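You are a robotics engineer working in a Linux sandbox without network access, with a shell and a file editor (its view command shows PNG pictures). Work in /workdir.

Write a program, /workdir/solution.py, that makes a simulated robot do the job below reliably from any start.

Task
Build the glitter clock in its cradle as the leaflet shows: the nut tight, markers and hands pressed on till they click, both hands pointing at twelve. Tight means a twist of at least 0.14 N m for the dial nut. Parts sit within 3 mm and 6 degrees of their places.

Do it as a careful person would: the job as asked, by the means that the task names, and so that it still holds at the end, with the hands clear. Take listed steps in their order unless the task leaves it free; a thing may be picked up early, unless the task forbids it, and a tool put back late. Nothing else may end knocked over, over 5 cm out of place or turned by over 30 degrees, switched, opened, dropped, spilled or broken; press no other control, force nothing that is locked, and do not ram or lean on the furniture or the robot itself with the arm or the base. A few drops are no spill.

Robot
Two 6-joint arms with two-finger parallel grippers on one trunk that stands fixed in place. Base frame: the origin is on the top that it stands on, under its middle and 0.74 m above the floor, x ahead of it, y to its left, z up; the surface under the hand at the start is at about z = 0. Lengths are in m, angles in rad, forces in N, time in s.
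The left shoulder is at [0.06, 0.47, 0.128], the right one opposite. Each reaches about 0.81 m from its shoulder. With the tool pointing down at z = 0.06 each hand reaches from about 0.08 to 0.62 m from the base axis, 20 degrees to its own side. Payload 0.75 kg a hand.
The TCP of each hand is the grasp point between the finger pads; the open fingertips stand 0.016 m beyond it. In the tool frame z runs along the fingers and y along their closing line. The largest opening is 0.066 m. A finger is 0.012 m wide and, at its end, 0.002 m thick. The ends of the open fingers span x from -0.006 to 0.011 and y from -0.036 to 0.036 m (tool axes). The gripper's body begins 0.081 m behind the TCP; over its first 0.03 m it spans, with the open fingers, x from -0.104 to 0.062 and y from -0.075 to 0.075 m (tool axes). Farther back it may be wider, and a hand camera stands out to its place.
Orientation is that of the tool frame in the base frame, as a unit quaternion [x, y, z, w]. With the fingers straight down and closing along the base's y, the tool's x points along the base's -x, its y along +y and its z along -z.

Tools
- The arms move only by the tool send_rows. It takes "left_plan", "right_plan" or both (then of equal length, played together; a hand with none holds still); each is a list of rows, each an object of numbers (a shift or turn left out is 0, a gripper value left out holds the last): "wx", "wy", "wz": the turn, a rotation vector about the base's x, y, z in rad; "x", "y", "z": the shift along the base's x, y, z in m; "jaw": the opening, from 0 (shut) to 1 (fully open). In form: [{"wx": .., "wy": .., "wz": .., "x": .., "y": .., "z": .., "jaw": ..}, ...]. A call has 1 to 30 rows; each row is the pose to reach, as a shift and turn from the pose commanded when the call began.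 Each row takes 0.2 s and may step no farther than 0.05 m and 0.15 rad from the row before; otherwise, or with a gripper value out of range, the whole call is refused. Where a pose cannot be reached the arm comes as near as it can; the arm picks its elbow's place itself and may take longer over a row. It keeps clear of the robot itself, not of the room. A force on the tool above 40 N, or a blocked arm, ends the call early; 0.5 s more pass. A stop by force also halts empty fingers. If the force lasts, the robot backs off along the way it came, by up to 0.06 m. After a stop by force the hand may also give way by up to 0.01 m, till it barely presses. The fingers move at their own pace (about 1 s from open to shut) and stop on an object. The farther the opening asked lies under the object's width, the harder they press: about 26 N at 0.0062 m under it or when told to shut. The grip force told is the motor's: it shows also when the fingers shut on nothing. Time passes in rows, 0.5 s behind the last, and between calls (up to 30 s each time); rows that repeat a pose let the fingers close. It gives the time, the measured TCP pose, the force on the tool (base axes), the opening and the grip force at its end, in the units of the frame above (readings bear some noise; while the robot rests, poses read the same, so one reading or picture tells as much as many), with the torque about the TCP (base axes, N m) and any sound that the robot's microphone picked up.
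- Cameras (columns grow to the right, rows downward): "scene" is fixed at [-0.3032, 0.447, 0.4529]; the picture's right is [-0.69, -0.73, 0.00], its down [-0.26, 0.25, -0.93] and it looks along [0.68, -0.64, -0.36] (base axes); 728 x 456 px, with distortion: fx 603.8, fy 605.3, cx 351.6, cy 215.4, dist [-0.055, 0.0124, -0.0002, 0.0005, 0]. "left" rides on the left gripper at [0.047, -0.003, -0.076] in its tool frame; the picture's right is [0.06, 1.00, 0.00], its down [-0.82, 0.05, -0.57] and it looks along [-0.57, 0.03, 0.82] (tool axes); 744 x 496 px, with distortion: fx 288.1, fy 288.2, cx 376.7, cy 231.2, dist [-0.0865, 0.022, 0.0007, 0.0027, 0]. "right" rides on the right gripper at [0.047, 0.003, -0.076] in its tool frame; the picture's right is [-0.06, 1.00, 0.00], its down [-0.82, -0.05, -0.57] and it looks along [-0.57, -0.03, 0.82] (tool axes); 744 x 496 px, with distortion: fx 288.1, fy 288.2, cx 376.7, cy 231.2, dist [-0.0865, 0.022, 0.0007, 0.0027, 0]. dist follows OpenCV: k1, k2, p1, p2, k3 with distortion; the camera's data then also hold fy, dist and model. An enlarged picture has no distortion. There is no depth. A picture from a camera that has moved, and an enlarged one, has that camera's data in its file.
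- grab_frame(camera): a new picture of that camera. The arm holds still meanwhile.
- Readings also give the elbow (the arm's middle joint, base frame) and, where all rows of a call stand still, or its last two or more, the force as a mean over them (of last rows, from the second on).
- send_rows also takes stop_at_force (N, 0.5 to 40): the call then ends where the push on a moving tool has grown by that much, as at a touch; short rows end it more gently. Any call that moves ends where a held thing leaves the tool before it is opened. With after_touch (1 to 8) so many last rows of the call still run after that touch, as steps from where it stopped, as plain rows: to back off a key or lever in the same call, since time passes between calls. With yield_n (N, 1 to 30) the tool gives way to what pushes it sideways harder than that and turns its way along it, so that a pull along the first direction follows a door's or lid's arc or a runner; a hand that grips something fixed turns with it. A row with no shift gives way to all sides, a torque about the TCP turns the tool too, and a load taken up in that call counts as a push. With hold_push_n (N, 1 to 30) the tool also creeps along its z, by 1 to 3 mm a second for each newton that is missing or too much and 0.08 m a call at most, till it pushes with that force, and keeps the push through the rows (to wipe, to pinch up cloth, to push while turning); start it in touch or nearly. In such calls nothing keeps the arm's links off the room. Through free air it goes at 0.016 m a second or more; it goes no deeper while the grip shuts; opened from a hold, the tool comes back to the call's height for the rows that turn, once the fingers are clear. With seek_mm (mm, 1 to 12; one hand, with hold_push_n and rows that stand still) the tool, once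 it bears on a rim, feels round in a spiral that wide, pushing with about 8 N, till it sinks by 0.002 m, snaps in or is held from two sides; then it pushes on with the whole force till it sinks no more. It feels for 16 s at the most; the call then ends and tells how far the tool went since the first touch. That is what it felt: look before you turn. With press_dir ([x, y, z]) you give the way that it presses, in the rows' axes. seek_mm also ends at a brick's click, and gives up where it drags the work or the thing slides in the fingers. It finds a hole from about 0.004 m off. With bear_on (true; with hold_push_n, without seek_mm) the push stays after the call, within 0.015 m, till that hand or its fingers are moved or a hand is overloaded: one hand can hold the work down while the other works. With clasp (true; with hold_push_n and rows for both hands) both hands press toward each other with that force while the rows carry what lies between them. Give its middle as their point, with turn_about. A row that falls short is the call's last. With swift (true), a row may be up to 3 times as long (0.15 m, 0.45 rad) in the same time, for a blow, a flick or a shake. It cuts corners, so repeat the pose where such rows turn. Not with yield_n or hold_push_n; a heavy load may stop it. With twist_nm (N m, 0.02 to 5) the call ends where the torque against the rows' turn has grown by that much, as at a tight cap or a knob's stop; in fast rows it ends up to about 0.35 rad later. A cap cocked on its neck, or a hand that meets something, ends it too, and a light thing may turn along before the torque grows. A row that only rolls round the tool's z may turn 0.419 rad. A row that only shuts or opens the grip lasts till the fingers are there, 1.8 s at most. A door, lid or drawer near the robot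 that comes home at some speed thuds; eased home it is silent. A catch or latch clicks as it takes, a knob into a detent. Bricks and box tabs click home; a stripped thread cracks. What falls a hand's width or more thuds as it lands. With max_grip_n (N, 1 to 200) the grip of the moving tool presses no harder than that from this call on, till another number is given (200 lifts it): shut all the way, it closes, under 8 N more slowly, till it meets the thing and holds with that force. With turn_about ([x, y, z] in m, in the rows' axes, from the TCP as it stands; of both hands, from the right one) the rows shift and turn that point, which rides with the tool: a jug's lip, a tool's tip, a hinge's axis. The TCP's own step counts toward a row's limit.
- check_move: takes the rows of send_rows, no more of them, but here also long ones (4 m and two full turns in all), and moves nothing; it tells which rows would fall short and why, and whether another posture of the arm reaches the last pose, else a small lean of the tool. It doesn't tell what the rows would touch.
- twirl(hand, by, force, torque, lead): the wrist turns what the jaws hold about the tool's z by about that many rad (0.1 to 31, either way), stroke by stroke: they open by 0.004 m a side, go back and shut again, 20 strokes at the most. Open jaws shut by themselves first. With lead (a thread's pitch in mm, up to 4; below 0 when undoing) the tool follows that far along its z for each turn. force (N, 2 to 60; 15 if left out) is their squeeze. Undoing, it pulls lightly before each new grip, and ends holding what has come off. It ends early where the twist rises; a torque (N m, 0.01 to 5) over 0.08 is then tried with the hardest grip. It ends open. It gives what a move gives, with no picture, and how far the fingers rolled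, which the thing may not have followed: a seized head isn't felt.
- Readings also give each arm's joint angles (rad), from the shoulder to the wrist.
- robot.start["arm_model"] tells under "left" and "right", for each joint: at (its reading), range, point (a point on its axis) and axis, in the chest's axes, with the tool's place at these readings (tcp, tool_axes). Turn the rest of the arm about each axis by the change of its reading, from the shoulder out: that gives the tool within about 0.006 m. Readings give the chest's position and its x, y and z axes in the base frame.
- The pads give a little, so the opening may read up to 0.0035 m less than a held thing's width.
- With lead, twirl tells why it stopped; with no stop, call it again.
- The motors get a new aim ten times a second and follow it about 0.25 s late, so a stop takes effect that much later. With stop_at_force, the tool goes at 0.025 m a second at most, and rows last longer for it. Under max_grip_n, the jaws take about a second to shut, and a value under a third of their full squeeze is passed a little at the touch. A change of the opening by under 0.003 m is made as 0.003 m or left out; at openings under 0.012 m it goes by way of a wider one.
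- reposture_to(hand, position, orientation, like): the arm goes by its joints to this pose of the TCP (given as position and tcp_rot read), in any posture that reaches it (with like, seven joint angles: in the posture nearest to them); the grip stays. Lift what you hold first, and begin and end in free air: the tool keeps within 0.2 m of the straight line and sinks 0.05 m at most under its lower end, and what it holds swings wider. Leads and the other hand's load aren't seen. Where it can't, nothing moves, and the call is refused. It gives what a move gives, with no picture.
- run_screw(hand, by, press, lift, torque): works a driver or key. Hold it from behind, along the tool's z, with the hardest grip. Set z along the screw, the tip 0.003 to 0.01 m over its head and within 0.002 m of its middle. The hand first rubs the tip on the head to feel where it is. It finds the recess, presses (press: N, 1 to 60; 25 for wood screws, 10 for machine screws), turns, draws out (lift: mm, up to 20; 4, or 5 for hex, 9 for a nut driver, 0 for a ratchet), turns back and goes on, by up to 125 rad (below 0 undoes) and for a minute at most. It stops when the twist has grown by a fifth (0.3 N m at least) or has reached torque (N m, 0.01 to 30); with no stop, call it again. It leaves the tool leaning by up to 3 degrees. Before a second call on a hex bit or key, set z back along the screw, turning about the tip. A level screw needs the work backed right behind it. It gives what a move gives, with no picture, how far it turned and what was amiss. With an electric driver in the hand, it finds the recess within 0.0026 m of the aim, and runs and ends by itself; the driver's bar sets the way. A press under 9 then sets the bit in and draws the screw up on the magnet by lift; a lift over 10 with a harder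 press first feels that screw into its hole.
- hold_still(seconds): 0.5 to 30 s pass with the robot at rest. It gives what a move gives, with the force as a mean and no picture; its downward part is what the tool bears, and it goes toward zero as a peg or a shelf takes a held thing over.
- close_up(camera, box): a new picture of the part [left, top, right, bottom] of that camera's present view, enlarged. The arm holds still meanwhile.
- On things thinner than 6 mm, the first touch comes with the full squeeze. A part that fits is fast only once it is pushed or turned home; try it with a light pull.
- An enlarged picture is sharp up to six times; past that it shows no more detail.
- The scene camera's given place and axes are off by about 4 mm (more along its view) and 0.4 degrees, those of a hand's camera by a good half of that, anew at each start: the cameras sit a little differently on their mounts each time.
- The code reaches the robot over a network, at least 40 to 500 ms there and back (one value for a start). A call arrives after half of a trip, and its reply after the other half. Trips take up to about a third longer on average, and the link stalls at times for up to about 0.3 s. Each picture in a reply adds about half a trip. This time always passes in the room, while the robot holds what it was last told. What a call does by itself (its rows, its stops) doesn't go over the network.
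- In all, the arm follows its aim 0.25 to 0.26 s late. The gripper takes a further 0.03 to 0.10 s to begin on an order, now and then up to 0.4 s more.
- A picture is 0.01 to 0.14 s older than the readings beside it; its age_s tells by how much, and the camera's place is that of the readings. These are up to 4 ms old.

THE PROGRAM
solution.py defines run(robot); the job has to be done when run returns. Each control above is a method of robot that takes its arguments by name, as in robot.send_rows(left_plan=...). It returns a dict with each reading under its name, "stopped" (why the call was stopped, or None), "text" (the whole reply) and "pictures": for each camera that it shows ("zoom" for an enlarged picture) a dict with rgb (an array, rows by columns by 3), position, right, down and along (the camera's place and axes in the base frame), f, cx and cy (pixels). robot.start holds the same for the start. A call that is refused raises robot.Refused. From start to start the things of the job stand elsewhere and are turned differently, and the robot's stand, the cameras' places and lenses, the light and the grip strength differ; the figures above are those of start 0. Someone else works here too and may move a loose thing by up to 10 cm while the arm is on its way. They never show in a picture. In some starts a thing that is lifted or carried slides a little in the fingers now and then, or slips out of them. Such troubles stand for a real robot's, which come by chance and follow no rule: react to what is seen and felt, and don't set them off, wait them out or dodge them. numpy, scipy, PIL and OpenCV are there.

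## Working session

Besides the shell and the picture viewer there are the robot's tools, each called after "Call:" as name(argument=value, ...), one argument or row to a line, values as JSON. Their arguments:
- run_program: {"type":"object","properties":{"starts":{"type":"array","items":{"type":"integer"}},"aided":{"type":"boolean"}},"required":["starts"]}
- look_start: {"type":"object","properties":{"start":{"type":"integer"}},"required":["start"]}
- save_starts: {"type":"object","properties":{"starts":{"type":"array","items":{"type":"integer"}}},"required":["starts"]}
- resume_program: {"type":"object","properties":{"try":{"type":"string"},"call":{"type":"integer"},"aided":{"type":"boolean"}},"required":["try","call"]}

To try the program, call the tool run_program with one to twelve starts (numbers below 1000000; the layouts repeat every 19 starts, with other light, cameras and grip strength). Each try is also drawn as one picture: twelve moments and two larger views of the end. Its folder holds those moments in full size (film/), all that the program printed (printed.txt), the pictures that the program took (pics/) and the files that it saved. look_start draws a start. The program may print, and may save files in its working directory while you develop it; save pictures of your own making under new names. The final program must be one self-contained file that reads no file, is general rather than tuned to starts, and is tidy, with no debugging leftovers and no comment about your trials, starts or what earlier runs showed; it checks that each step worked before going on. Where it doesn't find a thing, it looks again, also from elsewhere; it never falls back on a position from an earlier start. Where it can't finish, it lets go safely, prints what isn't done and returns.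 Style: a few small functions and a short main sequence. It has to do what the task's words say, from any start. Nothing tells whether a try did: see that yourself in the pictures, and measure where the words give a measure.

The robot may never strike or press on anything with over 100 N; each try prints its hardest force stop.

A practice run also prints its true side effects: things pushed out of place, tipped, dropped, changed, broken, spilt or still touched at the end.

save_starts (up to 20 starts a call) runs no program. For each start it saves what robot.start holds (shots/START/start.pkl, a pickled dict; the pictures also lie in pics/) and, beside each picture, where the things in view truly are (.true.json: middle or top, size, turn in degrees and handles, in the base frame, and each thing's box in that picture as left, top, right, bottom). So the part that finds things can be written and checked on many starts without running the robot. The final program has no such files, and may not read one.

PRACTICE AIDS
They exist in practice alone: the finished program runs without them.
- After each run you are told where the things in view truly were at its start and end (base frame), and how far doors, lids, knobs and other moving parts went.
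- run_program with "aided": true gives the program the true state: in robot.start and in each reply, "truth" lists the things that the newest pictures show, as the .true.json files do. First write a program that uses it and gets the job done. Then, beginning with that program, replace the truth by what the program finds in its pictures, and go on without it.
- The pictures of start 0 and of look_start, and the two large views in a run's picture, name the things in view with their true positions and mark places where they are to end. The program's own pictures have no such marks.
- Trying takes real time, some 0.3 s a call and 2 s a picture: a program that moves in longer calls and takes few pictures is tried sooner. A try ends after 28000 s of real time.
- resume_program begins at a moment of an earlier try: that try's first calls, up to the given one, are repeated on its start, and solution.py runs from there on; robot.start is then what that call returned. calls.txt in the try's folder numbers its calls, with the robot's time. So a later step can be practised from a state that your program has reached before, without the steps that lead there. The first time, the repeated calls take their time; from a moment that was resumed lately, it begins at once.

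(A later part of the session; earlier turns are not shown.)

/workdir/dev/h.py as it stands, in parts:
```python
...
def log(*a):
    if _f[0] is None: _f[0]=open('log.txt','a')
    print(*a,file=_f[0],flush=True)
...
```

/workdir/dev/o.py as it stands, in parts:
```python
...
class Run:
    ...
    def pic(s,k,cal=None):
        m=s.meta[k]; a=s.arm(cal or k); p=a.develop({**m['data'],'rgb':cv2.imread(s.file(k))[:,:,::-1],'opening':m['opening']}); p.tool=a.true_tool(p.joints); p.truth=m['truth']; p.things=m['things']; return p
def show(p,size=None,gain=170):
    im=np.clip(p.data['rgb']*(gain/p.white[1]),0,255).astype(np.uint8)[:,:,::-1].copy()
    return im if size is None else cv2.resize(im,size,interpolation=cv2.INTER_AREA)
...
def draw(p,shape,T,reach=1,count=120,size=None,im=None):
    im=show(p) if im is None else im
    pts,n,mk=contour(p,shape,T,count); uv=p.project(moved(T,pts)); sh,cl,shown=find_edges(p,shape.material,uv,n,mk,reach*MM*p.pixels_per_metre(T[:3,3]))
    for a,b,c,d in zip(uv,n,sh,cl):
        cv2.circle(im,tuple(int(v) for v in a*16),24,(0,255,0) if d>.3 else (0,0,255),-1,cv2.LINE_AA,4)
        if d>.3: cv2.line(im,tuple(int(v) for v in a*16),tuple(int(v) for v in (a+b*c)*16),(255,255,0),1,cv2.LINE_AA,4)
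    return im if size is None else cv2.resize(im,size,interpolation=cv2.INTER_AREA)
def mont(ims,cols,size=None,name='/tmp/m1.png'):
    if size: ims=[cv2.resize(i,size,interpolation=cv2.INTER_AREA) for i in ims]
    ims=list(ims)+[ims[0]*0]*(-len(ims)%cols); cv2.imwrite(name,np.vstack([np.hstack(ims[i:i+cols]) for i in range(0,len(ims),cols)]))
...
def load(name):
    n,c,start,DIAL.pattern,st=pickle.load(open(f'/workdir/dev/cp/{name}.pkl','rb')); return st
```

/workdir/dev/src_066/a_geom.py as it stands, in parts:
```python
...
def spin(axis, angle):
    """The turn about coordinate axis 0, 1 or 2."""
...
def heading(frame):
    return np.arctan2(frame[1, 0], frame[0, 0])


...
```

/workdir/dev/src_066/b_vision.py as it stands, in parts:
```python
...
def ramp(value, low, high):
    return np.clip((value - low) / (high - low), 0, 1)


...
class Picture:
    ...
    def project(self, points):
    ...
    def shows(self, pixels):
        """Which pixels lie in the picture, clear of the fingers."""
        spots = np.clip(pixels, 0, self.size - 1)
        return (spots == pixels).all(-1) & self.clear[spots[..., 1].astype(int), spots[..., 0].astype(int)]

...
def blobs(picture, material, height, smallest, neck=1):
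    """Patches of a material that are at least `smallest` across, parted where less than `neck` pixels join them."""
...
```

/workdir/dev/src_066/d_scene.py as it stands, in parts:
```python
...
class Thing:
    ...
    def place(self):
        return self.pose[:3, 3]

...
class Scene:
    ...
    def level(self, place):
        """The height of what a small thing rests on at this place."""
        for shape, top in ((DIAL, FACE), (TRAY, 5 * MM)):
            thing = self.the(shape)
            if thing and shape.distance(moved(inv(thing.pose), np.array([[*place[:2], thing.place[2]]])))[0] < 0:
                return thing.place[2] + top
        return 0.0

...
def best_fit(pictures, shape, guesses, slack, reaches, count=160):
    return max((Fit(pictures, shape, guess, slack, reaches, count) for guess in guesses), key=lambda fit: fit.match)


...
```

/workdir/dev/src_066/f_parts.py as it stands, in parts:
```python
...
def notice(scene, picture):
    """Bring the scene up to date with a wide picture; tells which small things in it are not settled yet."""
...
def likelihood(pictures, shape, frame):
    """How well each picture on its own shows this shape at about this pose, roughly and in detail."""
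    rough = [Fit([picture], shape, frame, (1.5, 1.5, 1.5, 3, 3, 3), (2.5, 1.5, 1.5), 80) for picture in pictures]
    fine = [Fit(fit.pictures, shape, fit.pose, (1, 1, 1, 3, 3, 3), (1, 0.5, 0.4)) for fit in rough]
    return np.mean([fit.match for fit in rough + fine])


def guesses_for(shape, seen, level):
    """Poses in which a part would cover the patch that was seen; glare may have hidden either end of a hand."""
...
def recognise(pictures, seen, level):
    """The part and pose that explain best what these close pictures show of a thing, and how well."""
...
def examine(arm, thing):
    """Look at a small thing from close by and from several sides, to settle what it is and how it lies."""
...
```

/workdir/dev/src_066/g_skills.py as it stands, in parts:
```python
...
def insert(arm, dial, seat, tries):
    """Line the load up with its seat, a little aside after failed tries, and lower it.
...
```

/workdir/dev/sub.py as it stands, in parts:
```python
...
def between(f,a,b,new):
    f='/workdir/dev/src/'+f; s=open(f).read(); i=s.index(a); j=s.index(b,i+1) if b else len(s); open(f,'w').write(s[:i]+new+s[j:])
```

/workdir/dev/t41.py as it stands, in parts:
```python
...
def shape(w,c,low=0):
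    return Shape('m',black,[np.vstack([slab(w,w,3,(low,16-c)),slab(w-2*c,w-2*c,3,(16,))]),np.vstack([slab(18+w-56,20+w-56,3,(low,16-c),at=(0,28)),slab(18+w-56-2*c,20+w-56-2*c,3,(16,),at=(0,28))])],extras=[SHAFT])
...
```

```bash
cd /workdir; sed -n "/STEP the minute hand 0/,\$p" runs/054_start24/log.txt | grep -v "^  pic" | cut -c1-170 | head -70; grep -l "direction [1-5]" runs/*/log.txt; grep -n "def point_hand\|def set_hand\|direction" dev/p*.py | head; ls dev | tr '\n' ' '
```

```text
STEP the minute hand 0 t 2174.3 call 1017
   recognise [('nut', 0.16), ('large marker', 0.19), ('minute hand', 0.77), ('lying large marker', 0.23), ('lying large marker', 0.22)]
  examined minute hand [426.5   8.5   4.8] -163 0.77
  plan minute hand right 5.2 4.2
   hover [ -0.2   0.2  -0.2  -0.4  -1.0  -3.3] 0.62
   down [ -1.4  -2.0  -1.6  -3.8   7.0  -1.1]
   gripped 0.0144 [  0.1  -1.0  -1.0  -2.6   2.8  -2.9]
   hold [  0.4  -0.0  -0.1  -0.1  -6.2  -0.6] 0.13 0.0144
   hold [  0.8  -0.0   0.2  -0.1  -1.5  -0.2] 0.04 0.0142
   sight [ -0.1  -0.1  -0.1  -1.1   2.0  -5.2] 0.46 131
   hold [ -0.3   0.1  -0.1   0.3   1.6   1.4] 0.08 0.0142
   sight [ -0.2   0.2   0.1   0.3   1.6  -0.1] 0.44 126
   lower [ -0.4   0.2   2.2   7.3   0.5  -2.1] [  0.3   0.3  -0.9]
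  [1058 send_rows] None ['heard: snap']
   hold [  0.6   0.1   0.1   0.5  -1.9   4.3] 0.09 0.0142
   pressed 0 5.9 True
  cpu 1.8
CHECKPOINT s19 call 1062 t 2266.0
STEP the minute hand's direction 0 t 2266.0 call 1062
  inspected minute hand [ -0.3  -0.3  -0.3 -14.1  -3.9 -13.7] 0.18
  pointing -0.8 [ -0.3  -0.2  -0.3 -14.1  -3.9 -13.7]
  inspected minute hand [ -0.2  -0.2  -0.3   5.6 -12.1 -49.9] 0.17
  pointing -2.9 [ -0.2  -0.2  -0.3   5.6 -12.1 -49.9]
  inspected minute hand [ -0.1  -0.3  -0.5   1.6  -2.1 -21.9] 0.18
  pointing -1.3 [ -0.1  -0.3  -0.5   1.6  -2.1 -21.9]
TROUBLE the minute hand's direction the minute hand does not point at twelve
STEP the minute hand's direction 1 t 2325.8 call 1091
  inspected minute hand [ -0.2  -0.2  -0.3  -2.2  -3.1 -17.6] 0.19
  pointing -1.0 [ -0.2  -0.2  -0.3  -2.2  -3.1 -17.6]
  inspected minute hand [ -0.2  -0.5  -0.1 -21.1  -5.2 -15.8] 0.18
  pointing -0.9 [ -0.2  -0.5  -0.1 -21.1  -5.2 -15.8]
  inspected minute hand [ -0.3  -0.3  -0.1 -12.3  -8.4 -21.1] 0.19
  pointing -1.2 [ -0.3  -0.3  -0.1 -12.3  -8.4 -21.1]
TROUBLE the minute hand's direction the minute hand does not point at twelve
STEP the minute hand's direction 2 t 2409.0 call 1127
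  inspected minute hand [ -0.1  -0.3  -0.4 -14.7 -11.4 -19.2] 0.19
  pointing -1.1 [ -0.1  -0.3  -0.4 -14.7 -11.4 -19.2]
  inspected minute hand [ -0.1  -0.3  -0.4 -15.4  -4.0   1.3] 0.17
  pointing 0.1 [ -0.1  -0.3  -0.4 -15.4  -4.0   1.3]
  inspected minute hand [ -0.1  -0.1  -0.3 -10.3 -14.7 -20.4] 0.18
  pointing -1.2 [ -0.1  -0.1  -0.3 -10.3 -14.7 -20.4]
TROUBLE the minute hand's direction the minute hand does not point at twelve
STEP the minute hand's direction 3 t 2465.4 call 1155
  inspected minute hand [ -0.2  -0.1  -0.1  15.4   1.3 -207.3] 0.65
  pointing -11.9 [ -0.2  -0.1  -0.1  15.4   1.3 -207.3]
  plan minute hand right 0.5 0.3
   hover [ -0.5  -0.3  -0.0   0.3   3.5  -0.3] 0.66
   down [ -1.0  -0.5   1.3  -0.7  -0.2  -1.8]
   gripped 0.0148 [ -1.0   0.1   1.6   3.4   1.4  -1.9]
  [1170 send_rows] None ['heard: pop']
  [1171 send_rows] None ['heard: snap']
  inspected minute hand [  0.0   0.0  -0.5   6.4  -2.0   4.1] 0.56
  pointing 0.0 [ -0.4  -0.6  -0.7   8.2  -1.2   0.7]
  cpu 13.5
CHECKPOINT s20 call 1177 t 2520.4
STEP clear 0 t 2520.4 call 1177
FINISHED 2524.2 1178
runs/054_start24/log.txt
runs/054_start25/log.txt
dev/p56.py:51:sub('h_job.py','''         ("the hour hand", fit_hand, HOUR_HAND), ("the hour hand's direction", point_at_twelve, HOUR_HAND),
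dev/p56.py:52:         ("the minute hand", fit_hand, MINUTE_HAND), ("the minute hand's direction", point_at_twelve, MINUTE_HAND)]''',
__pycache__ ba_dial.py build.py built.py clear.pkl cp d1.py dl.py ev_sight.py f.sh fallback_063.py fd.py full_stub.py h.py ins.py ins2.py lh.py mont.py mv.py o.py od.py p55.py p56.py p57.py p58.py p59.py p60.py p61.py p62.py p63.py p64.py reg.py s.sh src src_051 src_054 src_062 src_064 src_066 sub.py sum.txt t1.py t10.py t11.py t12.py t2.py t20.py t21.py t22.py t23.py t24.py t25.py t3.py t30.py t31.py t32.py t33.py t34.py t35.py t4.py t40.py t41.py t42.py t43.py t44.py t45.py t5.py t6.py t63.py t63b.py t63c.py t63d.py t7.py t8.py t9.py tpl.npy vw.py x1.py x2.py x3.py 
```

```bash
cd /workdir; grep -A26 "^def point_at_twelve" dev/src_054/h_job.py; grep -n "point_at_twelve" -r dev/src_062 dev/src_064 | head -3; sed -n "/direction 0/,\$p" runs/054_start25/log.txt | grep -v "^  pic" | cut -c1-150 | head -60; sed -n 1166,1174p runs/054_start24/calls.txt
```

```text
def point_at_twelve(arm, kind):
    """Measure where a hand points, and turn it by its hub if that is not twelve."""
    dial, hand = locate(arm, DIAL), arm.scene.the(kind)
    for _ in range(3):
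        goal = raised(dial.pose, SEATS[kind][1] * MM)
        inspect(arm, hand)
        error = heading(inv(goal) @ hand.pose)
        log("  pointing", round(error / DEG, 1), np.round(difference(hand.pose, goal) * 1e3, 1))  # DEV
        if hand.sure and abs(error) < 3 * DEG:
            return
        hand.pose = goal @ spin(2, error * hand.sure)
        move = hand.sure and plan(arm, hand, goal[None])
        if move:
            grab(arm, hand, move.grasp)
            arm.roll(error, 0.03)
            let_go(arm)
    raise Trouble(f"the {kind.name} does not point at twelve")


STEPS = [("finding the parts", survey), ("the movement", fit_movement), ("the dial", fit_dial),
         ("putting on the nut", start_nut), ("tightening the nut", tighten_nut),
         *[(f"the marker at {hour}", fit_marker, hour) for hour in (12, 3, 6, 9, 1, 2, 4, 5, 7, 8, 10, 11)],
         ("the hour hand", fit_hand, HOUR_HAND), ("the hour hand's direction", point_at_twelve, HOUR_HAND),
         ("the minute hand", fit_hand, MINUTE_HAND), ("the minute hand's direction", point_at_twelve, MINUTE_HAND)]


# ---------------------------------------------------------------- the main sequence
STEP the hour hand's direction 0 t 1624.4 call 908
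  inspected hour hand [ -0.4  -0.1   0.3  -3.4  10.7  -3.5] 0.63
  pointing -0.2 [ -0.4  -0.1   0.3  -3.4  10.7  -3.5]
  cpu 0.2
CHECKPOINT s18 call 913 t 1631.9
STEP the minute hand 0 t 1631.9 call 913
   recognise [('nut', 0.03), ('large marker', 0.05), ('minute hand', 0.75), ('lying large marker', 0.11), ('lying large marker', 0.11)]
  examined minute hand [346.5  43.6   4.4] -103 0.75
  plan minute hand right 2.7 2.4
   hover [  0.2  -0.4  -0.0  -1.8   0.5   1.0] 0.81
   down [ -0.4  -2.7  -0.9  -3.0   5.6  -5.3]
   gripped 0.0148 [ -0.5   0.2  -0.6   4.1  -1.5   0.7]
   hold [  0.8  -0.1  -0.4  -5.0  -2.7   6.6] 0.91 0.0148
   hold [ -0.4   0.2   0.1   0.5  -5.9  -7.7] 0.68 0.0148
   sight [  0.0   0.0   0.0  -0.4  -0.2  -7.0] 0.81 260
   hold [ -0.2  -0.0  -0.2  -0.4   4.8   5.6] 0.71 0.0148
   sight [ -0.1   0.0  -0.0   0.3  -0.5   0.1] 0.81 249
   lower [  1.8   1.7   4.3  12.8 -10.8   0.4] [ -2.5  -2.6  -2.7]
   hold [  0.3  -0.0  -0.0  -2.9   0.2  11.6] 0.36 0.0148
   pressed 0 4.5 False
   hold [ -0.5  -0.0  -0.2  -2.8   1.8  -3.8] 0.32 0.0148
   sight [  0.1  -0.0   0.3   0.0   0.8  -0.2] 0.81 244
   lower [  1.1  -0.9   0.3   1.1  -2.9 -15.1] [  0.5   0.3  -0.8]
   hold [  0.1  -0.1  -0.1  -1.4  -0.9  -1.3] 0.35 0.0148
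   pressed 1 7.2 False
   sight [ -0.5  -0.8  -0.3  -0.1   0.3   0.0] 0.55 160
   lower [  0.7   1.0   0.5   8.3   1.7  -1.1] [  0.9   2.0   2.0]
  [974 send_rows] None ['heard: snap']
  cpu 2.7
CHECKPOINT s19 call 976 t 1741.3
STEP the minute hand's direction 0 t 1741.3 call 976
  inspected minute hand [ -0.0   0.1  -0.0 -17.1  -8.7   0.9] 0.15
  pointing 0.0 [ -0.0   0.1  -0.0 -17.1  -8.7   0.9]
  inspected minute hand [ -0.1   0.2  -0.4  -3.2   4.3   0.8] 0.17
  pointing 0.0 [ -0.1   0.2  -0.4  -3.2   4.3   0.8]
  inspected minute hand [ -0.0  -0.0  -0.2 -18.8  -3.7   5.7] 0.16
  pointing 0.3 [ -0.0  -0.0  -0.2 -18.8  -3.7   5.7]
TROUBLE the minute hand's direction the minute hand does not point at twelve
STEP the minute hand's direction 1 t 1787.4 call 1004
  inspected minute hand [  0.1   0.2  -0.2 -14.2   5.0  -5.4] 0.19
  pointing -0.3 [  0.1   0.2  -0.2 -14.2   5.0  -5.4]
  inspected minute hand [  0.0   0.0  -0.4 -14.5   0.3   4.5] 0.16
  pointing 0.3 [  0.0   0.0  -0.4 -14.5   0.3   4.5]
  inspected minute hand [ -0.0   0.3  -0.7  -1.6   8.0   1.9] 0.17
  pointing 0.1 [ -0.0   0.3  -0.7  -1.6   8.0   1.9]
TROUBLE the minute hand's direction the minute hand does not point at twelve
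  view [ -1.5  -5.1  -2.7   0.5 -12.3  39.0] 0.99
   adjust [  0.0]
  view [  0.7   1.0   0.6  -1.1   2.8  -2.3] 0.99
   adjust [  0.3   0.1]
  view [  3.7   3.6  -0.4   5.4  -4.7  -1.9] 0.94
   adjust [  0.2   0.2   0.2]
  view [  1.8  -0.9  -0.1  -0.6  -5.5   0.1] 0.98
   adjust [  0.2   0.2   0.3   0.2]
  view [ -0.2  -1.5   0.7  11.2   2.8   1.9] 0.89
   adjust [  0.4   1.0   0.9   0.5   2.2]
  view [  1.0   0.6  -0.4  -1.2  -2.1  -3.2] 0.98
   adjust [  0.3   0.7   0.8   0.7   2.7   0.8]
  view [  0.0  -0.2  -0.4  -1.8   0.7   0.6] 0.98
   adjust [  0.3   0.3   0.3   0.3   0.2   0.5]
1166 2495.9 s send_rows
1167 2498.0 s send_rows
1168 2500.5 s send_rows
1169 2503.0 s send_rows
1170 2505.5 s send_rows
1171 2508.1 s send_rows
1172 2511.0 s send_rows
1173 2513.3 s send_rows
1174 2513.7 s close_up
```

```bash
cd /workdir/dev; cat > t64.py <<'EOF'
from o import *
np.set_printoptions(precision=2,suppress=True,linewidth=200)
ims=[]
for name,k in (('066_start44',259),('066_start44',261),('066_start48',334),('066_start48',336)):
    r=Run(name); p=r.pic(k); T=[t[1] for t in p.things if t[0]=='hour hand'][0]; hold=inv(p.tool)@T; out=[]
    fits=[Fit([p],HOUR_HAND,T@spin(2,a*DEG),(2,.4,1.2,1.5,4,3),(4,2.5,1.5,1,.7),pivot=inv(hold)) for a in range(-49,50,7)]
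    print(name,k,[(round(heading(inv(T)@f.pose)/DEG),round(float(f.match),2),round(f.support)) for f in fits])
    for f in sorted(fits,key=lambda f:-f.match)[:1]+[fits[10 if k==259 else 13 if k==261 else 8]]:
        im=show(p); im[~p.clear]+=np.uint8([40,0,0]); ims.append(draw(p,HOUR_HAND,f.pose,im=im))
mont(ims,4,(400,330))
EOF
python3 t64.py
```

```text
066_start44 259 [(-49, 0.12, 4), (-42, 0.11, 4), (-35, 0.12, 5), (-28, 0.1, 5), (-20, 0.11, 6), (-14, 0.17, 11), (-7, 0.14, 12), (0, 0.08, 7), (7, 0.16, 13), (14, 0.18, 11), (21, 0.32, 16), (28, 0.39, 18), (35, 0.41, 17), (42, 0.51, 19), (49, 0.57, 20)]
066_start44 261 [(-49, 0.38, 19), (-42, 0.8, 46), (-35, 0.26, 20), (-28, 0.21, 18), (-21, 0.24, 21), (-14, 0.24, 21), (-7, 0.32, 19), (0, 0.38, 19), (7, 0.36, 17), (14, 0.38, 16), (21, 0.35, 13), (28, 0.3, 11), (35, 0.28, 10), (42, 0.27, 9), (49, 0.28, 9)]
066_start48 334 [(-49, 0.85, 30), (-42, 0.86, 31), (-35, 0.86, 31), (-28, 0.88, 31), (-21, 0.83, 31), (-14, 0.81, 32), (-7, 0.73, 31), (0, 1.01, 50), (7, 0.53, 29), (14, 0.43, 28), (21, 0.34, 30), (28, 0.3, 26), (35, 0.28, 24), (42, 0.35, 21), (49, 0.43, 23)]
066_start48 336 [(-49, 0.83, 29), (-42, 0.86, 31), (-35, 0.86, 31), (-28, 0.91, 32), (-21, 0.83, 32), (-14, 0.82, 33), (-7, 0.76, 33), (0, 1.01, 50), (7, 0.55, 31), (14, 0.46, 30), (21, 0.36, 31), (28, 0.3, 26), (35, 0.26, 23), (42, 0.33, 21), (49, 0.42, 22)]
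```

View /tmp/m1.png

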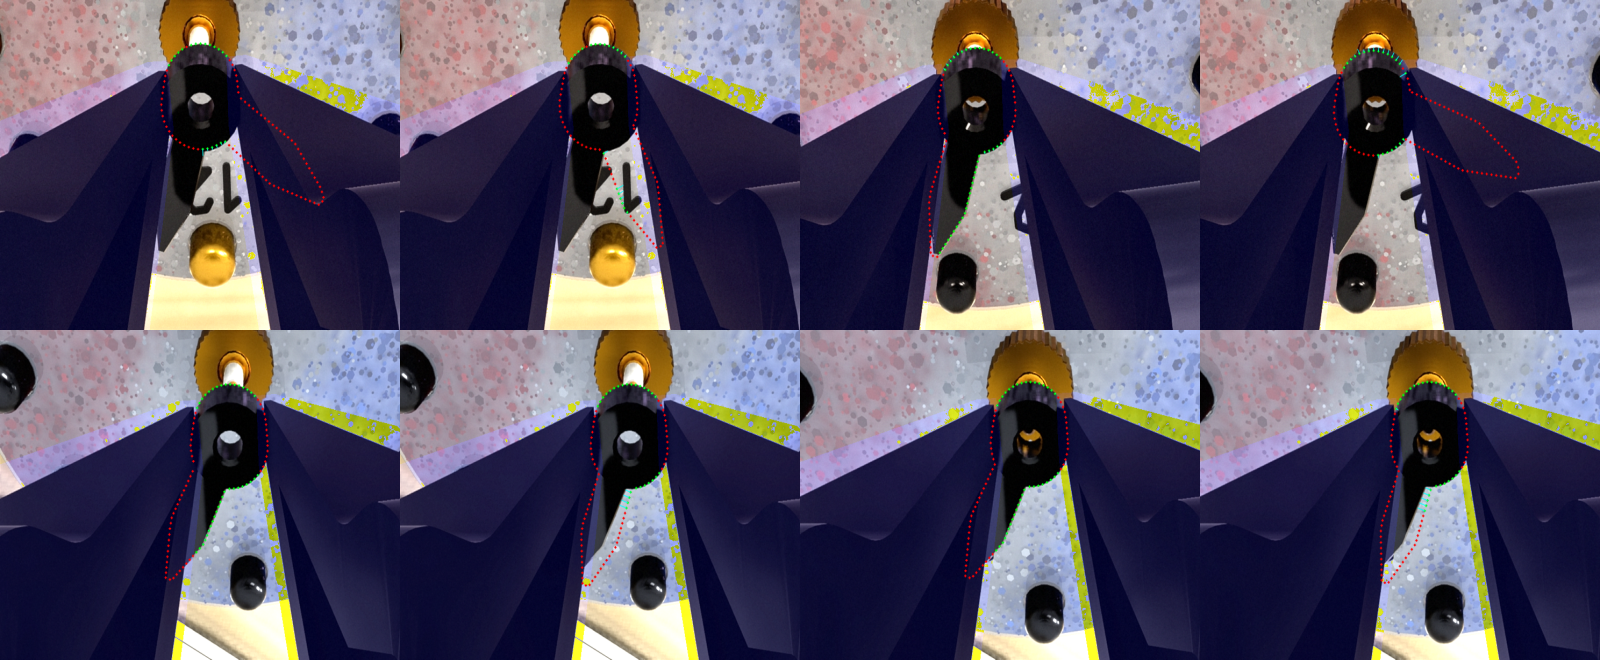

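```bash
cd /workdir; sed -n "/STEP the minute hand 0/,/STEP the minute hand 2/p" runs/066_start40/log.txt | cut -c1-250; grep -n "thud\|left the tool" runs/066*/log.txt | cut -c1-200
```

```text
STEP the minute hand 0 t 2147.3 call 1074
  pic 355 call 1076 t 2151.4
  pic 356 call 1077 t 2151.4
  pic 357 call 1079 t 2154.7
  pic 358 call 1080 t 2154.7
   recognise [('nut', 0.05), ('large marker', 0.05), ('minute hand', 0.73), ('lying large marker', 0.15), ('lying large marker', 0.18)]
  examined minute hand [517.5  12.6   4.9] -82 0.73
  plan minute hand right inf inf
  plan minute hand right 9.9 5.0
  plan minute hand right 17.3 14.7
  plan minute hand left 13.3 5.0
  plan minute hand left 20.7 14.7
  pic 359 call 1082 t 2165.6
   hover [  0.1  -0.2   0.1   0.0   2.1   4.1] 0.87
   down [  2.2  -0.9  -0.6  -3.8   0.2   2.3]
   gripped 0.0144 [  0.6   1.0   3.5   7.3  -6.0  -3.5]
  pic 360 call 1093 t 2188.2
   hold [ -0.3   0.2   0.1  -0.6   6.8  12.3] 0.92 0.0144
  [1094 send_rows] stopped in row 13 (right hand): the held thing left the tool; the commanded pose is now the measured one []
TROUBLE the minute hand the minute hand has slipped out of the fingers
  pic 361 call 1099 t 2204.2
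  pic 362 call 1101 t 2206.7
  pic 363 call 1103 t 2210.0
  pic 364 call 1105 t 2212.7
  pic 365 call 1107 t 2215.4
  pic 366 call 1109 t 2218.7
  pic 367 call 1111 t 2221.4
  pic 368 call 1113 t 2223.9
STEP the minute hand 1 t 2223.9 call 1113
  pic 369 call 1115 t 2230.7
  pic 370 call 1116 t 2230.7
  pic 371 call 1118 t 2238.0
  pic 372 call 1119 t 2238.0
  measured dial [307.2 -232.0  42.8] 163.5 0.76
  pic 373 call 1121 t 2247.9
  pic 374 call 1122 t 2247.9
  pic 375 call 1124 t 2253.8
  pic 376 call 1125 t 2253.8
   recognise [('nut', 0.03), ('large marker', 0.1), ('minute hand', 0.38), ('lying large marker', 0.25), ('lying large marker', 0.25), ('overturned minute hand', 0.5), ('edgewise (-1) minute hand', 0.27), ('edgewise (1) minute hand', 0.22)]
  examined overturned minute hand [346.8 -66.4   5.6] -126 0.5
  plan overturned minute hand right inf inf
  plan overturned minute hand right inf inf
  plan overturned minute hand right inf inf
  plan overturned minute hand left inf inf
  plan overturned minute hand left inf inf
  plan overturned minute hand left inf inf
  plan overturned minute hand right inf inf
  plan overturned minute hand right inf inf
  plan overturned minute hand right inf inf
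  plan overturned minute hand left inf inf
  plan overturned minute hand left inf inf
  plan overturned minute hand left inf inf
TROUBLE the minute hand the overturned minute hand cannot be gripped
  pic 377 call 1129 t 2267.5
  pic 378 call 1131 t 2270.0
  pic 379 call 1133 t 2273.3
  pic 380 call 1135 t 2276.0
  pic 381 call 1137 t 2278.7
  pic 382 call 1139 t 2282.0
  pic 383 call 1141 t 2284.5
  pic 384 call 1143 t 2287.0
  pic 385 call 1146 t 2297.5
  pic 386 call 1148 t 2300.0
  pic 387 call 1150 t 2302.7
STEP the minute hand 2 t 2308.4 call 1151
runs/066_start40/log.txt:875:  [1094 send_rows] stopped in row 13 (right hand): the held thing left the tool; the commanded pose is now the measured one []
runs/066_start41/log.txt:345:  [492 send_rows] stopped in row 18 (right hand): the held thing left the tool; the commanded pose is now the measured one []
runs/066_start49/log.txt:491:  [600 send_rows] stopped in row 6 (right hand): the held thing left the tool; the commanded pose is now the measured one []
```

```bash
cd /workdir/dev; python3 o.py 066_start40 2 560 373 374 375 376; grep -B8 -A6 "left the tool" ../runs/066_start49/log.txt | cut -c1-150
```

```text
  examined lying small marker [144.9  52.7   6.8] 91 0.73
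  plan lying small marker right inf 3.0
  plan lying small marker right 11.7 3.0
  plan lying small marker left inf 3.0
  plan lying small marker left 14.6 3.0
  pic 189 call 597 t 1101.3
   hover [  0.2   0.4   0.0  -0.3  -0.9  -2.5] 0.83
   down [ -0.5   0.5   0.7   3.3  -0.5  -2.0]
  [600 send_rows] stopped in row 6 (right hand): the held thing left the tool; the commanded pose is now the measured one []
   gripped 0.0 [ -0.1   1.9   5.7  13.4  -2.2  -4.2]
TROUBLE the marker at 8 the fingers did not get hold of the lying small marker
  pic 190 call 605 t 1119.6
  pic 191 call 607 t 1121.7
  pic 192 call 609 t 1124.7
  pic 193 call 611 t 1127.0
```

View /tmp/m1.png

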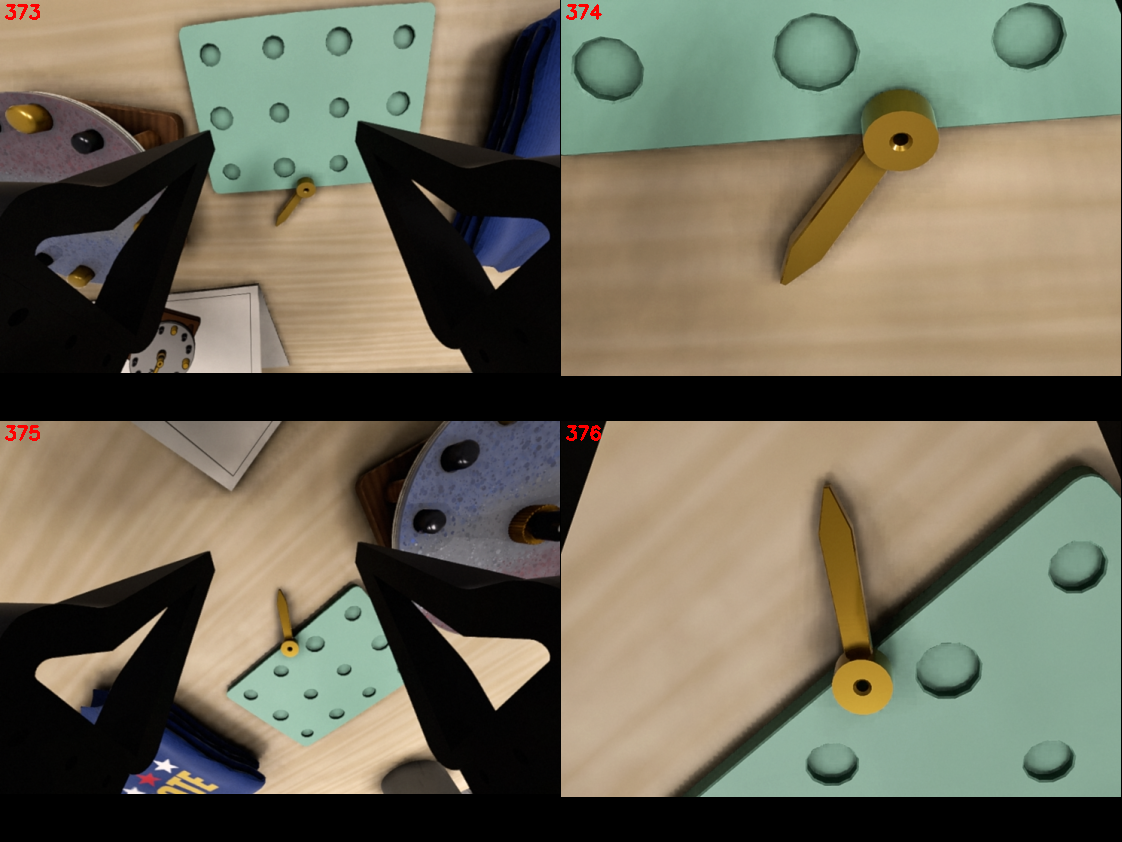

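```bash
cd /workdir/dev; cat > p65.py <<'EOF'
from sub import *
between('f_parts.py','def recognise(','def examine(','''def recognise(pictures, seen, level):
    """The part and pose that explain best what these close pictures show of a thing, and how well.

    A clock hand that does not clearly lie flat may be propped up on something, overturned or on its edge.
    """
    def consider(shape, slack, doubt=0.0):
        guesses = [guess for each in seen[-3:] for guess in guesses_for(shape, each, level)]
        best = best_fit(pictures, shape, guesses, slack, (6, 4, 2.5, 1.5, 1), 80).pose
        return [(likelihood(pictures, shape, frame) - doubt, shape, frame)
                for frame in [best] + [best @ spin(2, np.pi)] * (shape in LYING)]

    flat, propped = (5, 5, 3 if level > 0.01 else 1.5, 10 if level else 1, 1, 25), (5, 5, 8, 15, 6, 25)
    found = [entry for shape in ROUND + HANDS + [POCKETED] * int(0 < level < 0.01) + LYING
             if shape.material is seen[0].shape.material for entry in consider(shape, flat)]
    for hand in [shape for match, shape, _ in found if shape in HANDS and 0.15 < match < 0.7]:
        found += consider(hand, propped, 0.05)
        found += [entry for shape in TOPPLED if shape.kind is hand for entry in consider(shape, flat, 0.05)]
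    log("   recognise", [(entry[1].name, float(round(entry[0], 2))) for entry in found])  # DEV
    return max(found, key=lambda entry: entry[0])


''')
EOF
python3 p65.py; cat > t65.py <<'EOF'
from o import *
import re
np.set_printoptions(precision=1,suppress=True,linewidth=200)
def cases(name,rx):
    r=Run(name); txt=open(r.dir+'/log.txt').read()
    for m in re.finditer(r'pic (\d+) call[^\n]*\n   recognise[^\n]*\n  examined ('+rx+r') \[([^\]]*)\] (\S+) (\S+)',txt):
        cp=re.findall(r'CHECKPOINT (s\d\d)',txt[:m.start()])[-1]
        yield r,int(m[1]),m[2],np.array(m[3].split(),float)*MM,float(m[5]),cp
def redo(name,r,k,pos,mat,cp):
    sc=load(name+'_'+cp)['R'].scene; sc.missing=None; seen=[]
    sc.things=[t for t in sc.things if t.shape in BIG or t.fitted]
    for j in (k-3,k-1):
        near=[o for o in notice(sc,r.pic(j)) if o.shape.material is mat and norm(o.middle-pos)<.03]
        seen+=sorted(near,key=lambda o:norm(o.middle-pos))[:1]
    if seen: return recognise([r.pic(k-2),r.pic(k)],seen,sc.level(pos))
if __name__=='__main__':
  for d in sys.argv[1:]:
    name=os.path.basename(d)
    for r,k,lab,pos,match,cp in cases(name,'[a-z ]*hand|unknown'):
        if match>=.7 and 'over' not in lab: continue
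        print(name,k,lab,pos*1e3,match)
        out=redo(name,r,k,pos,black if 'hour' in lab else gold,cp)
        if out: print('    ->',out[1].name,round(out[0],2),out[2][:3,3]*1e3,out[2][2,:2]/DEG)
EOF
python3 t65.py ../runs/066_start40 ../runs/064_start38 ../runs/066_start4[1-6] 2>&1 | sed "s/('[a-z ]*marker', [0-9.]*), //g" | cut -c1-220
```

```text
066_start40 121 unknown [ 349.7 -184.5   59. ] 0.22
066_start40 127 unknown [ 125.9 -128.4    8. ] 0.32
066_start40 158 unknown [ 257.4 -275.4   61. ] 0.13
066_start40 201 unknown [ 257.5 -184.2   61.1] 0.22
066_start40 376 overturned minute hand [346.8 -66.4   5.6] 0.5
   recognise [('nut', 0.03), ('minute hand', 0.38), ('minute hand', 0.52), ('overturned minute hand', 0.45), ('edgewise (-1) minute hand', 0.22), ('edgewise (1) minute hand', 0.17)]
    -> minute hand 0.52 [327.6 -52.4   5.5] [ 0.8 -2.5]
064_start38 392 minute hand [550.3 101.2   4. ] 0.46
   recognise [('nut', 0.02), ('minute hand', 0.46), ('minute hand', 0.43), ('overturned minute hand', 0.54), ('edgewise (-1) minute hand', 0.2), ('edgewise (1) minute hand', 0.32)]
    -> overturned minute hand 0.54 [527.   97.4  -0.2] [-0.  0.]
064_start38 396 minute hand [552.9  99.8   4.9] 0.51
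   recognise [('nut', 0.05), ('minute hand', 0.51), ('minute hand', 0.46), ('overturned minute hand', 0.63), ('edgewise (-1) minute hand', 0.34), ('edgewise (1) minute hand', 0.21)]
    -> overturned minute hand 0.63 [530.1  96.4   0.6] [0.1 0.1]
064_start38 403 minute hand [198.9 -40.8   3.9] 0.42
   recognise [('nut', 0.03), ('minute hand', 0.42), ('minute hand', 0.37), ('overturned minute hand', 0.59), ('edgewise (-1) minute hand', 0.2), ('edgewise (1) minute hand', 0.22)]
    -> overturned minute hand 0.59 [176.2 -38.1  -0.6] [0. 0.]
064_start38 446 minute hand [ 240.  -139.3    3.9] 0.45
   recognise [('nut', 0.02), ('minute hand', 0.45), ('minute hand', 0.41), ('overturned minute hand', 0.66), ('edgewise (-1) minute hand', 0.18), ('edgewise (1) minute hand', 0.25)]
    -> overturned minute hand 0.66 [ 220.1 -129.1    0.2] [0.  0.1]
064_start38 486 minute hand [ 299.3 -120.9    4.3] 0.57
   recognise [('nut', 0.03), ('minute hand', 0.57), ('minute hand', 0.54), ('overturned minute hand', 0.71), ('edgewise (-1) minute hand', 0.16), ('edgewise (1) minute hand', 0.27)]
    -> overturned minute hand 0.71 [ 279.7 -109.3   -0.1] [-0.1 -0.1]
064_start38 526 minute hand [ 319.2 -122.3    4.3] 0.58
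   recognise [('nut', 0.03), ('minute hand', 0.58), ('minute hand', 0.54), ('overturned minute hand', 0.69), ('edgewise (-1) minute hand', 0.16), ('edgewise (1) minute hand', 0.27)]
    -> overturned minute hand 0.69 [ 300.9 -108.9   -0.2] [-0.  -0.1]
064_start38 569 minute hand [ 320.2 -121.4    4.2] 0.59
   recognise [('nut', 0.03), ('minute hand', 0.59), ('minute hand', 0.57), ('overturned minute hand', 0.71), ('edgewise (-1) minute hand', 0.18), ('edgewise (1) minute hand', 0.24)]
    -> overturned minute hand 0.71 [ 300.4 -110.1    0. ] [-0.  -0.1]
066_start41 131 unknown [ 247.  -268.6   60.4] 0.24
066_start41 245 unknown [ 366.9 -207.2   60. ] 0.19
066_start41 304 minute hand [378.2   1.1   4.9] 0.59
   recognise [('nut', 0.03), ('minute hand', 0.59), ('minute hand', 0.57), ('overturned minute hand', 0.37), ('edgewise (-1) minute hand', 0.27), ('edgewise (1) minute hand', 0.15)]
    -> minute hand 0.59 [398.9  -9.2   0.7] [0.  0.1]
066_start42 200 unknown [ 437.6 -210.9   58.8] 0.17
066_start42 297 minute hand [485.6  71.1   4.5] 0.58
   recognise [('nut', 0.03), ('minute hand', 0.58), ('minute hand', 0.76), ('overturned minute hand', 0.31), ('edgewise (-1) minute hand', 0.28), ('edgewise (1) minute hand', 0.26)]
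    -> minute hand 0.76 [462.3  70.4   2.3] [-1.  -0.2]
066_start43 147 unknown [ 308.7 -159.2   59.7] 0.2
066_start43 176 unknown [353.   -2.2  13.2] 0.19
066_start43 270 hour hand [201.4 -57.4   4.9] 0.62
   recognise [('hour hand', 0.62), ('hour hand', 0.57), ('overturned hour hand', 0.46), ('edgewise (-1) hour hand', 0.12), ('edgewise (1) hour hand', 0.17)]
    -> hour hand 0.62 [215.2 -59.6   0.7] [0. 0.]
066_start44 130 unknown [ 209.4 -226.3   58. ] 0.15
066_start45 114 unknown [ 313.7 -229.6   59.4] 0.3
066_start45 120 unknown [ 317.3 -164.4   59.4] 0.21
066_start45 212 unknown [ 434.5 -166.    60.3] 0.17
066_start46 307 minute hand [446.8  72.6   5.2] 0.69
   recognise [('nut', 0.05), ('minute hand', 0.69), ('minute hand', 0.6), ('overturned minute hand', 0.61), ('edgewise (-1) minute hand', 0.17), ('edgewise (1) minute hand', 0.21)]
    -> minute hand 0.69 [423.8  71.6   0.9] [-0.   0.3]
066_start46 314 minute hand [195.7 -59.5   4.6] 0.63
   recognise [('nut', 0.02), ('minute hand', 0.63), ('minute hand', 0.58), ('overturned minute hand', 0.41), ('edgewise (-1) minute hand', 0.16), ('edgewise (1) minute hand', 0.21)]
    -> minute hand 0.63 [197.1 -36.4   0.4] [ 0. -0.]
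```

```bash
cd /workdir/dev; grep -c "examined unknown" ../runs/064*/log.txt ../runs/066*/log.txt | tr '\n' ' '; echo; for x in "40 121" "40 158" "45 114" "45 212"; do set -- $x; grep -B9 -A3 "pic $2 call" ../runs/066_start$1/log.txt | grep -v "^  pic" | cut -c1-170; echo; done; python3 - <<'EOF'
import sys; sys.path.insert(0,'/workdir/dev')
from o import *
ims=[]
for s,k in ((40,121),(40,158),(40,201),(45,114),(45,120),(45,212),(41,131),(41,245)):
    r=Run(f'066_start{s}'); ims.append(show(r.pic(k-2)))
mont(ims,4,(360,300))
EOF
```

```text
../runs/064_start29/log.txt:0 ../runs/064_start33/log.txt:0 ../runs/064_start34/log.txt:0 ../runs/064_start35/log.txt:2 ../runs/064_start36/log.txt:3 ../runs/064_start37/log.txt:0 ../runs/064_start38/log.txt:0 ../runs/064_start39/log.txt:0 ../runs/066_start40/log.txt:4 ../runs/066_start41/log.txt:2 ../runs/066_start42/log.txt:1 ../runs/066_start43/log.txt:2 ../runs/066_start44/log.txt:1 ../runs/066_start45/log.txt:3 ../runs/066_start46/log.txt:0 ../runs/066_start47/log.txt:0 ../runs/066_start48/log.txt:3 ../runs/066_start49/log.txt:2 ../runs/066_start55/log.txt:1 ../runs/066_start58/log.txt:0 
   lower [  0.8   0.7   1.9   5.4  -0.7  -0.0] [ -2.3  -1.5   3.2]
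  [428 send_rows] None ['heard: snap']
   pressed 0 3.1 True
  cpu 1.9
CHECKPOINT s08 call 431 t 835.4
STEP the marker at 1 0 t 835.4 call 431
   recognise [('small marker', 0.22), ('hour hand', 0.14), ('lying small marker', 0.19), ('lying small marker', 0.17)]
  examined unknown [349.7 -184.5  59.0] 0 0.22

   recognise [('small marker', 0.23), ('hour hand', 0.19), ('lying small marker', 0.74), ('lying small marker', 0.61), ('overturned hour hand', 0.18), ('edgewise (-1) hou
  examined lying small marker [206.7 -200.5   8.1] -45 0.74
   recognise [('small marker', 0.07), ('hour hand', 0.1), ('lying small marker', 0.13), ('lying small marker', 0.14)]
   recognise [('small marker', 0.07), ('hour hand', 0.08), ('lying small marker', 0.13), ('lying small marker', 0.11)]
  examined unknown [257.4 -275.4  61.0] 0 0.13
  plan lying small marker right inf 7.0

  cpu 2.5
CHECKPOINT s08 call 390 t 736.1
STEP the marker at 1 0 t 736.1 call 390
   recognise [('small marker', 0.2), ('hour hand', 0.09), ('lying small marker', 0.28), ('lying small marker', 0.3)]
   recognise [('small marker', 0.16), ('hour hand', 0.08), ('lying small marker', 0.3), ('lying small marker', 0.25)]
  examined unknown [313.7 -229.6  59.4] 0 0.3

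   recognise [('small marker', 0.27), ('hour hand', 0.14), ('lying small marker', 0.86), ('lying small marker', 0.79)]
  examined lying small marker [423.1 -50.5   7.5] 41 0.86
   recognise [('small marker', 0.18), ('hour hand', 0.09), ('lying small marker', 0.23), ('lying small marker', 0.21)]
   recognise [('small marker', 0.17), ('hour hand', 0.09), ('lying small marker', 0.16), ('lying small marker', 0.16)]
  examined unknown [434.5 -166.0  60.3] 0 0.17
  plan lying small marker right 3.6 0.4
```

View /tmp/m1.png

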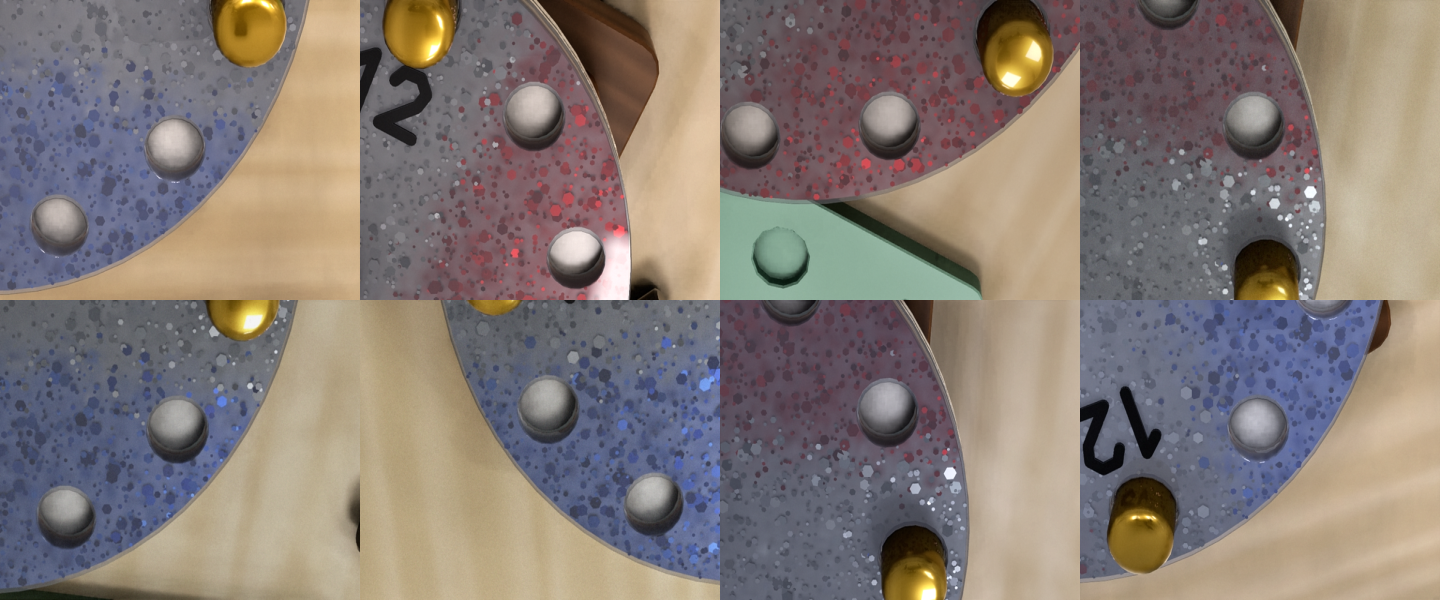

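```bash
cd /workdir/dev; cat > t66.py <<'EOF'
from o import *
np.set_printoptions(precision=2,suppress=True,linewidth=200)
TH=(-1.2,-1.35,-1.5,-1.65,-1.8)
tot=np.zeros((len(TH),3))
for s in (40,41,43,45,48,49,55,58):
    r=Run(f'066_start{s}'); out=np.zeros((len(TH),3))
    for k,m in r.meta.items():
        if m['data']['f']>300 or k<90 or k%2: continue
        D=[t[1] for t in m['things'] if t[0]=='dial'][0]; face=D[:3,3]+(0,0,FACE)
        p=r.pic(k); px=p.project(face[None])
        if not p.shows(px)[0] or norm((face-p.camera[:3,3])[:2])>1.5*(p.camera[2,3]-face[2]): continue
        sm=[t[1][:3,3] for t in m['things'] if t[0]=='small marker' and t[1][2,3]>.04 and norm((t[1][:3,3]-face)[:2])<.08]
        lg=[t[1][:3,3] for t in m['things'] if t[0]=='large marker' and t[1][2,3]>.04 and norm((t[1][:3,3]-face)[:2])<.08]
        vis=sum(p.shows(p.project(a+np.array([(x,y,.01) for x in(-.012,.012) for y in(-.012,.012)]))).all() for a in sm)
        for i,th in enumerate(TH):
            f=lambda red,blue,light: ramp(light,th+.2,th-.2)*ramp(blue,-.5,-.25)
            out[i,2]+=vis
            for b in blobs(p,f,face[2]+8*MM,7*MM,5):
                if b.whole and 9*MM<b.width<.032 and .058<norm(b.middle-face[:2])<.078:
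                    if any(norm(b.middle-a[:2])<.012 for a in sm): out[i,0]+=1
                    elif not any(norm(b.middle-a[:2])<.02 for a in lg): out[i,1]+=1
    print(s,out.astype(int).tolist()); tot+=out
print(tot)
EOF
python3 t66.py
```

```text
40 [[127, 2, 124], [123, 3, 124], [113, 2, 124], [92, 2, 124], [74, 0, 124]]
41 [[6, 0, 5], [6, 0, 5], [6, 0, 5], [7, 0, 5], [6, 0, 5]]
43 [[37, 2, 36], [34, 3, 36], [29, 3, 36], [21, 2, 36], [16, 2, 36]]
45 [[5, 0, 5], [5, 0, 5], [5, 0, 5], [5, 0, 5], [5, 0, 5]]
48 [[181, 0, 177], [168, 0, 177], [132, 0, 177], [97, 0, 177], [51, 0, 177]]
49 [[25, 1, 26], [25, 1, 26], [24, 1, 26], [24, 1, 26], [18, 0, 26]]
55 [[2, 0, 2], [2, 0, 2], [2, 0, 2], [3, 0, 2], [3, 0, 2]]
58 [[43, 0, 49], [38, 0, 49], [34, 0, 49], [26, 0, 49], [12, 0, 49]]
[[426.   5. 424.]
 [401.   7. 424.]
 [345.   6. 424.]
 [275.   5. 424.]
 [185.   2. 424.]]
```

```bash
cd /workdir/dev; cat > t66b.py <<'EOF'
from o import *
import re,f_parts
np.set_printoptions(precision=1,suppress=True,linewidth=200)
ims=[]
for s in (40,41,45,48):
    name=f'066_start{s}'; r=Run(name); txt=open(r.dir+'/log.txt').read()
    for k,m in r.meta.items():
        if m['data']['f']>300 or k>215: continue
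        cp=re.findall(r'CHECKPOINT (s\d\d)',txt[:txt.index(f'pic {k} call')])
        if len(cp)<4: continue
        sc=load(name+'_'+cp[-1])['R'].scene; sc.missing=None; p=r.pic(k)
        sc.things=[t for t in sc.things if t.shape in BIG or t.fitted]
        for t in notice(sc,p):
            if t.place[2]>.03:
                px=p.project(t.middle); d=t.middle-p.camera[:3,3]
                L=np.log((p.rgb[int(px[1])-2:int(px[1])+3,int(px[0])-2:int(px[0])+3,1]+3)/(p.white[1]+3))
                print(s,k,t.shape.material.__name__,t.middle*1e3,t.shape.size*1e3,'slant',round(np.arctan2(norm(d[:2]),-d[2])/DEG),'dist',round(norm(d),2),'L',L.mean().round(2),L.min().round(2))
                im=show(p); cv2.circle(im,tuple(px.astype(int).tolist()),16,(0,255,0),1); x,y=np.clip(px.astype(int)-70,0,p.size-140); ims.append(cv2.resize(im[y:y+140,x:x+140],(210,210)))
mont(ims[:28],7)
EOF
python3 t66b.py
```

```text
40 79 black [ 349.7 -184.5   59.9] [12.2 10.9 16. ] slant 23 dist 0.15 L -0.81 -0.96
40 149 black [ 241.4 -248.1   59.6] [12.4 12.  16. ] slant 9 dist 0.14 L -0.99 -1.13
40 151 black [ 242.2 -247.9   59.6] [12.4 12.4 16. ] slant 3 dist 0.13 L -1.01 -1.08
40 151 black [ 257.5 -275.6   59.6] [12.1 11.4 16. ] slant 11 dist 0.14 L -0.64 -0.77
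40 192 black [ 257.5 -184.2   60.6] [11.8 11.  16. ] slant 15 dist 0.13 L -0.72 -0.81
41 124 black [ 247.  -268.6   60.3] [11.5 11.1 16. ] slant 20 dist 0.14 L -0.68 -0.75
45 71 black [ 307.2 -198.7   59.8] [14.5 14.5 16. ] slant 12 dist 0.14 L -0.75 -0.83
45 71 black [ 313.7 -229.6   59.8] [12.  11.6 16. ] slant 9 dist 0.14 L -0.7 -0.75
45 81 black [ 317.3 -164.4   59.9] [11.9 11.7 16. ] slant 11 dist 0.14 L -0.85 -0.92
45 203 black [ 434.5 -166.    59.9] [11.3 10.9 16. ] slant 23 dist 0.14 L -0.71 -0.76
48 165 black [ 340.2 -161.7   60.3] [10.9 10.4 16. ] slant 25 dist 0.15 L -0.75 -0.87
```

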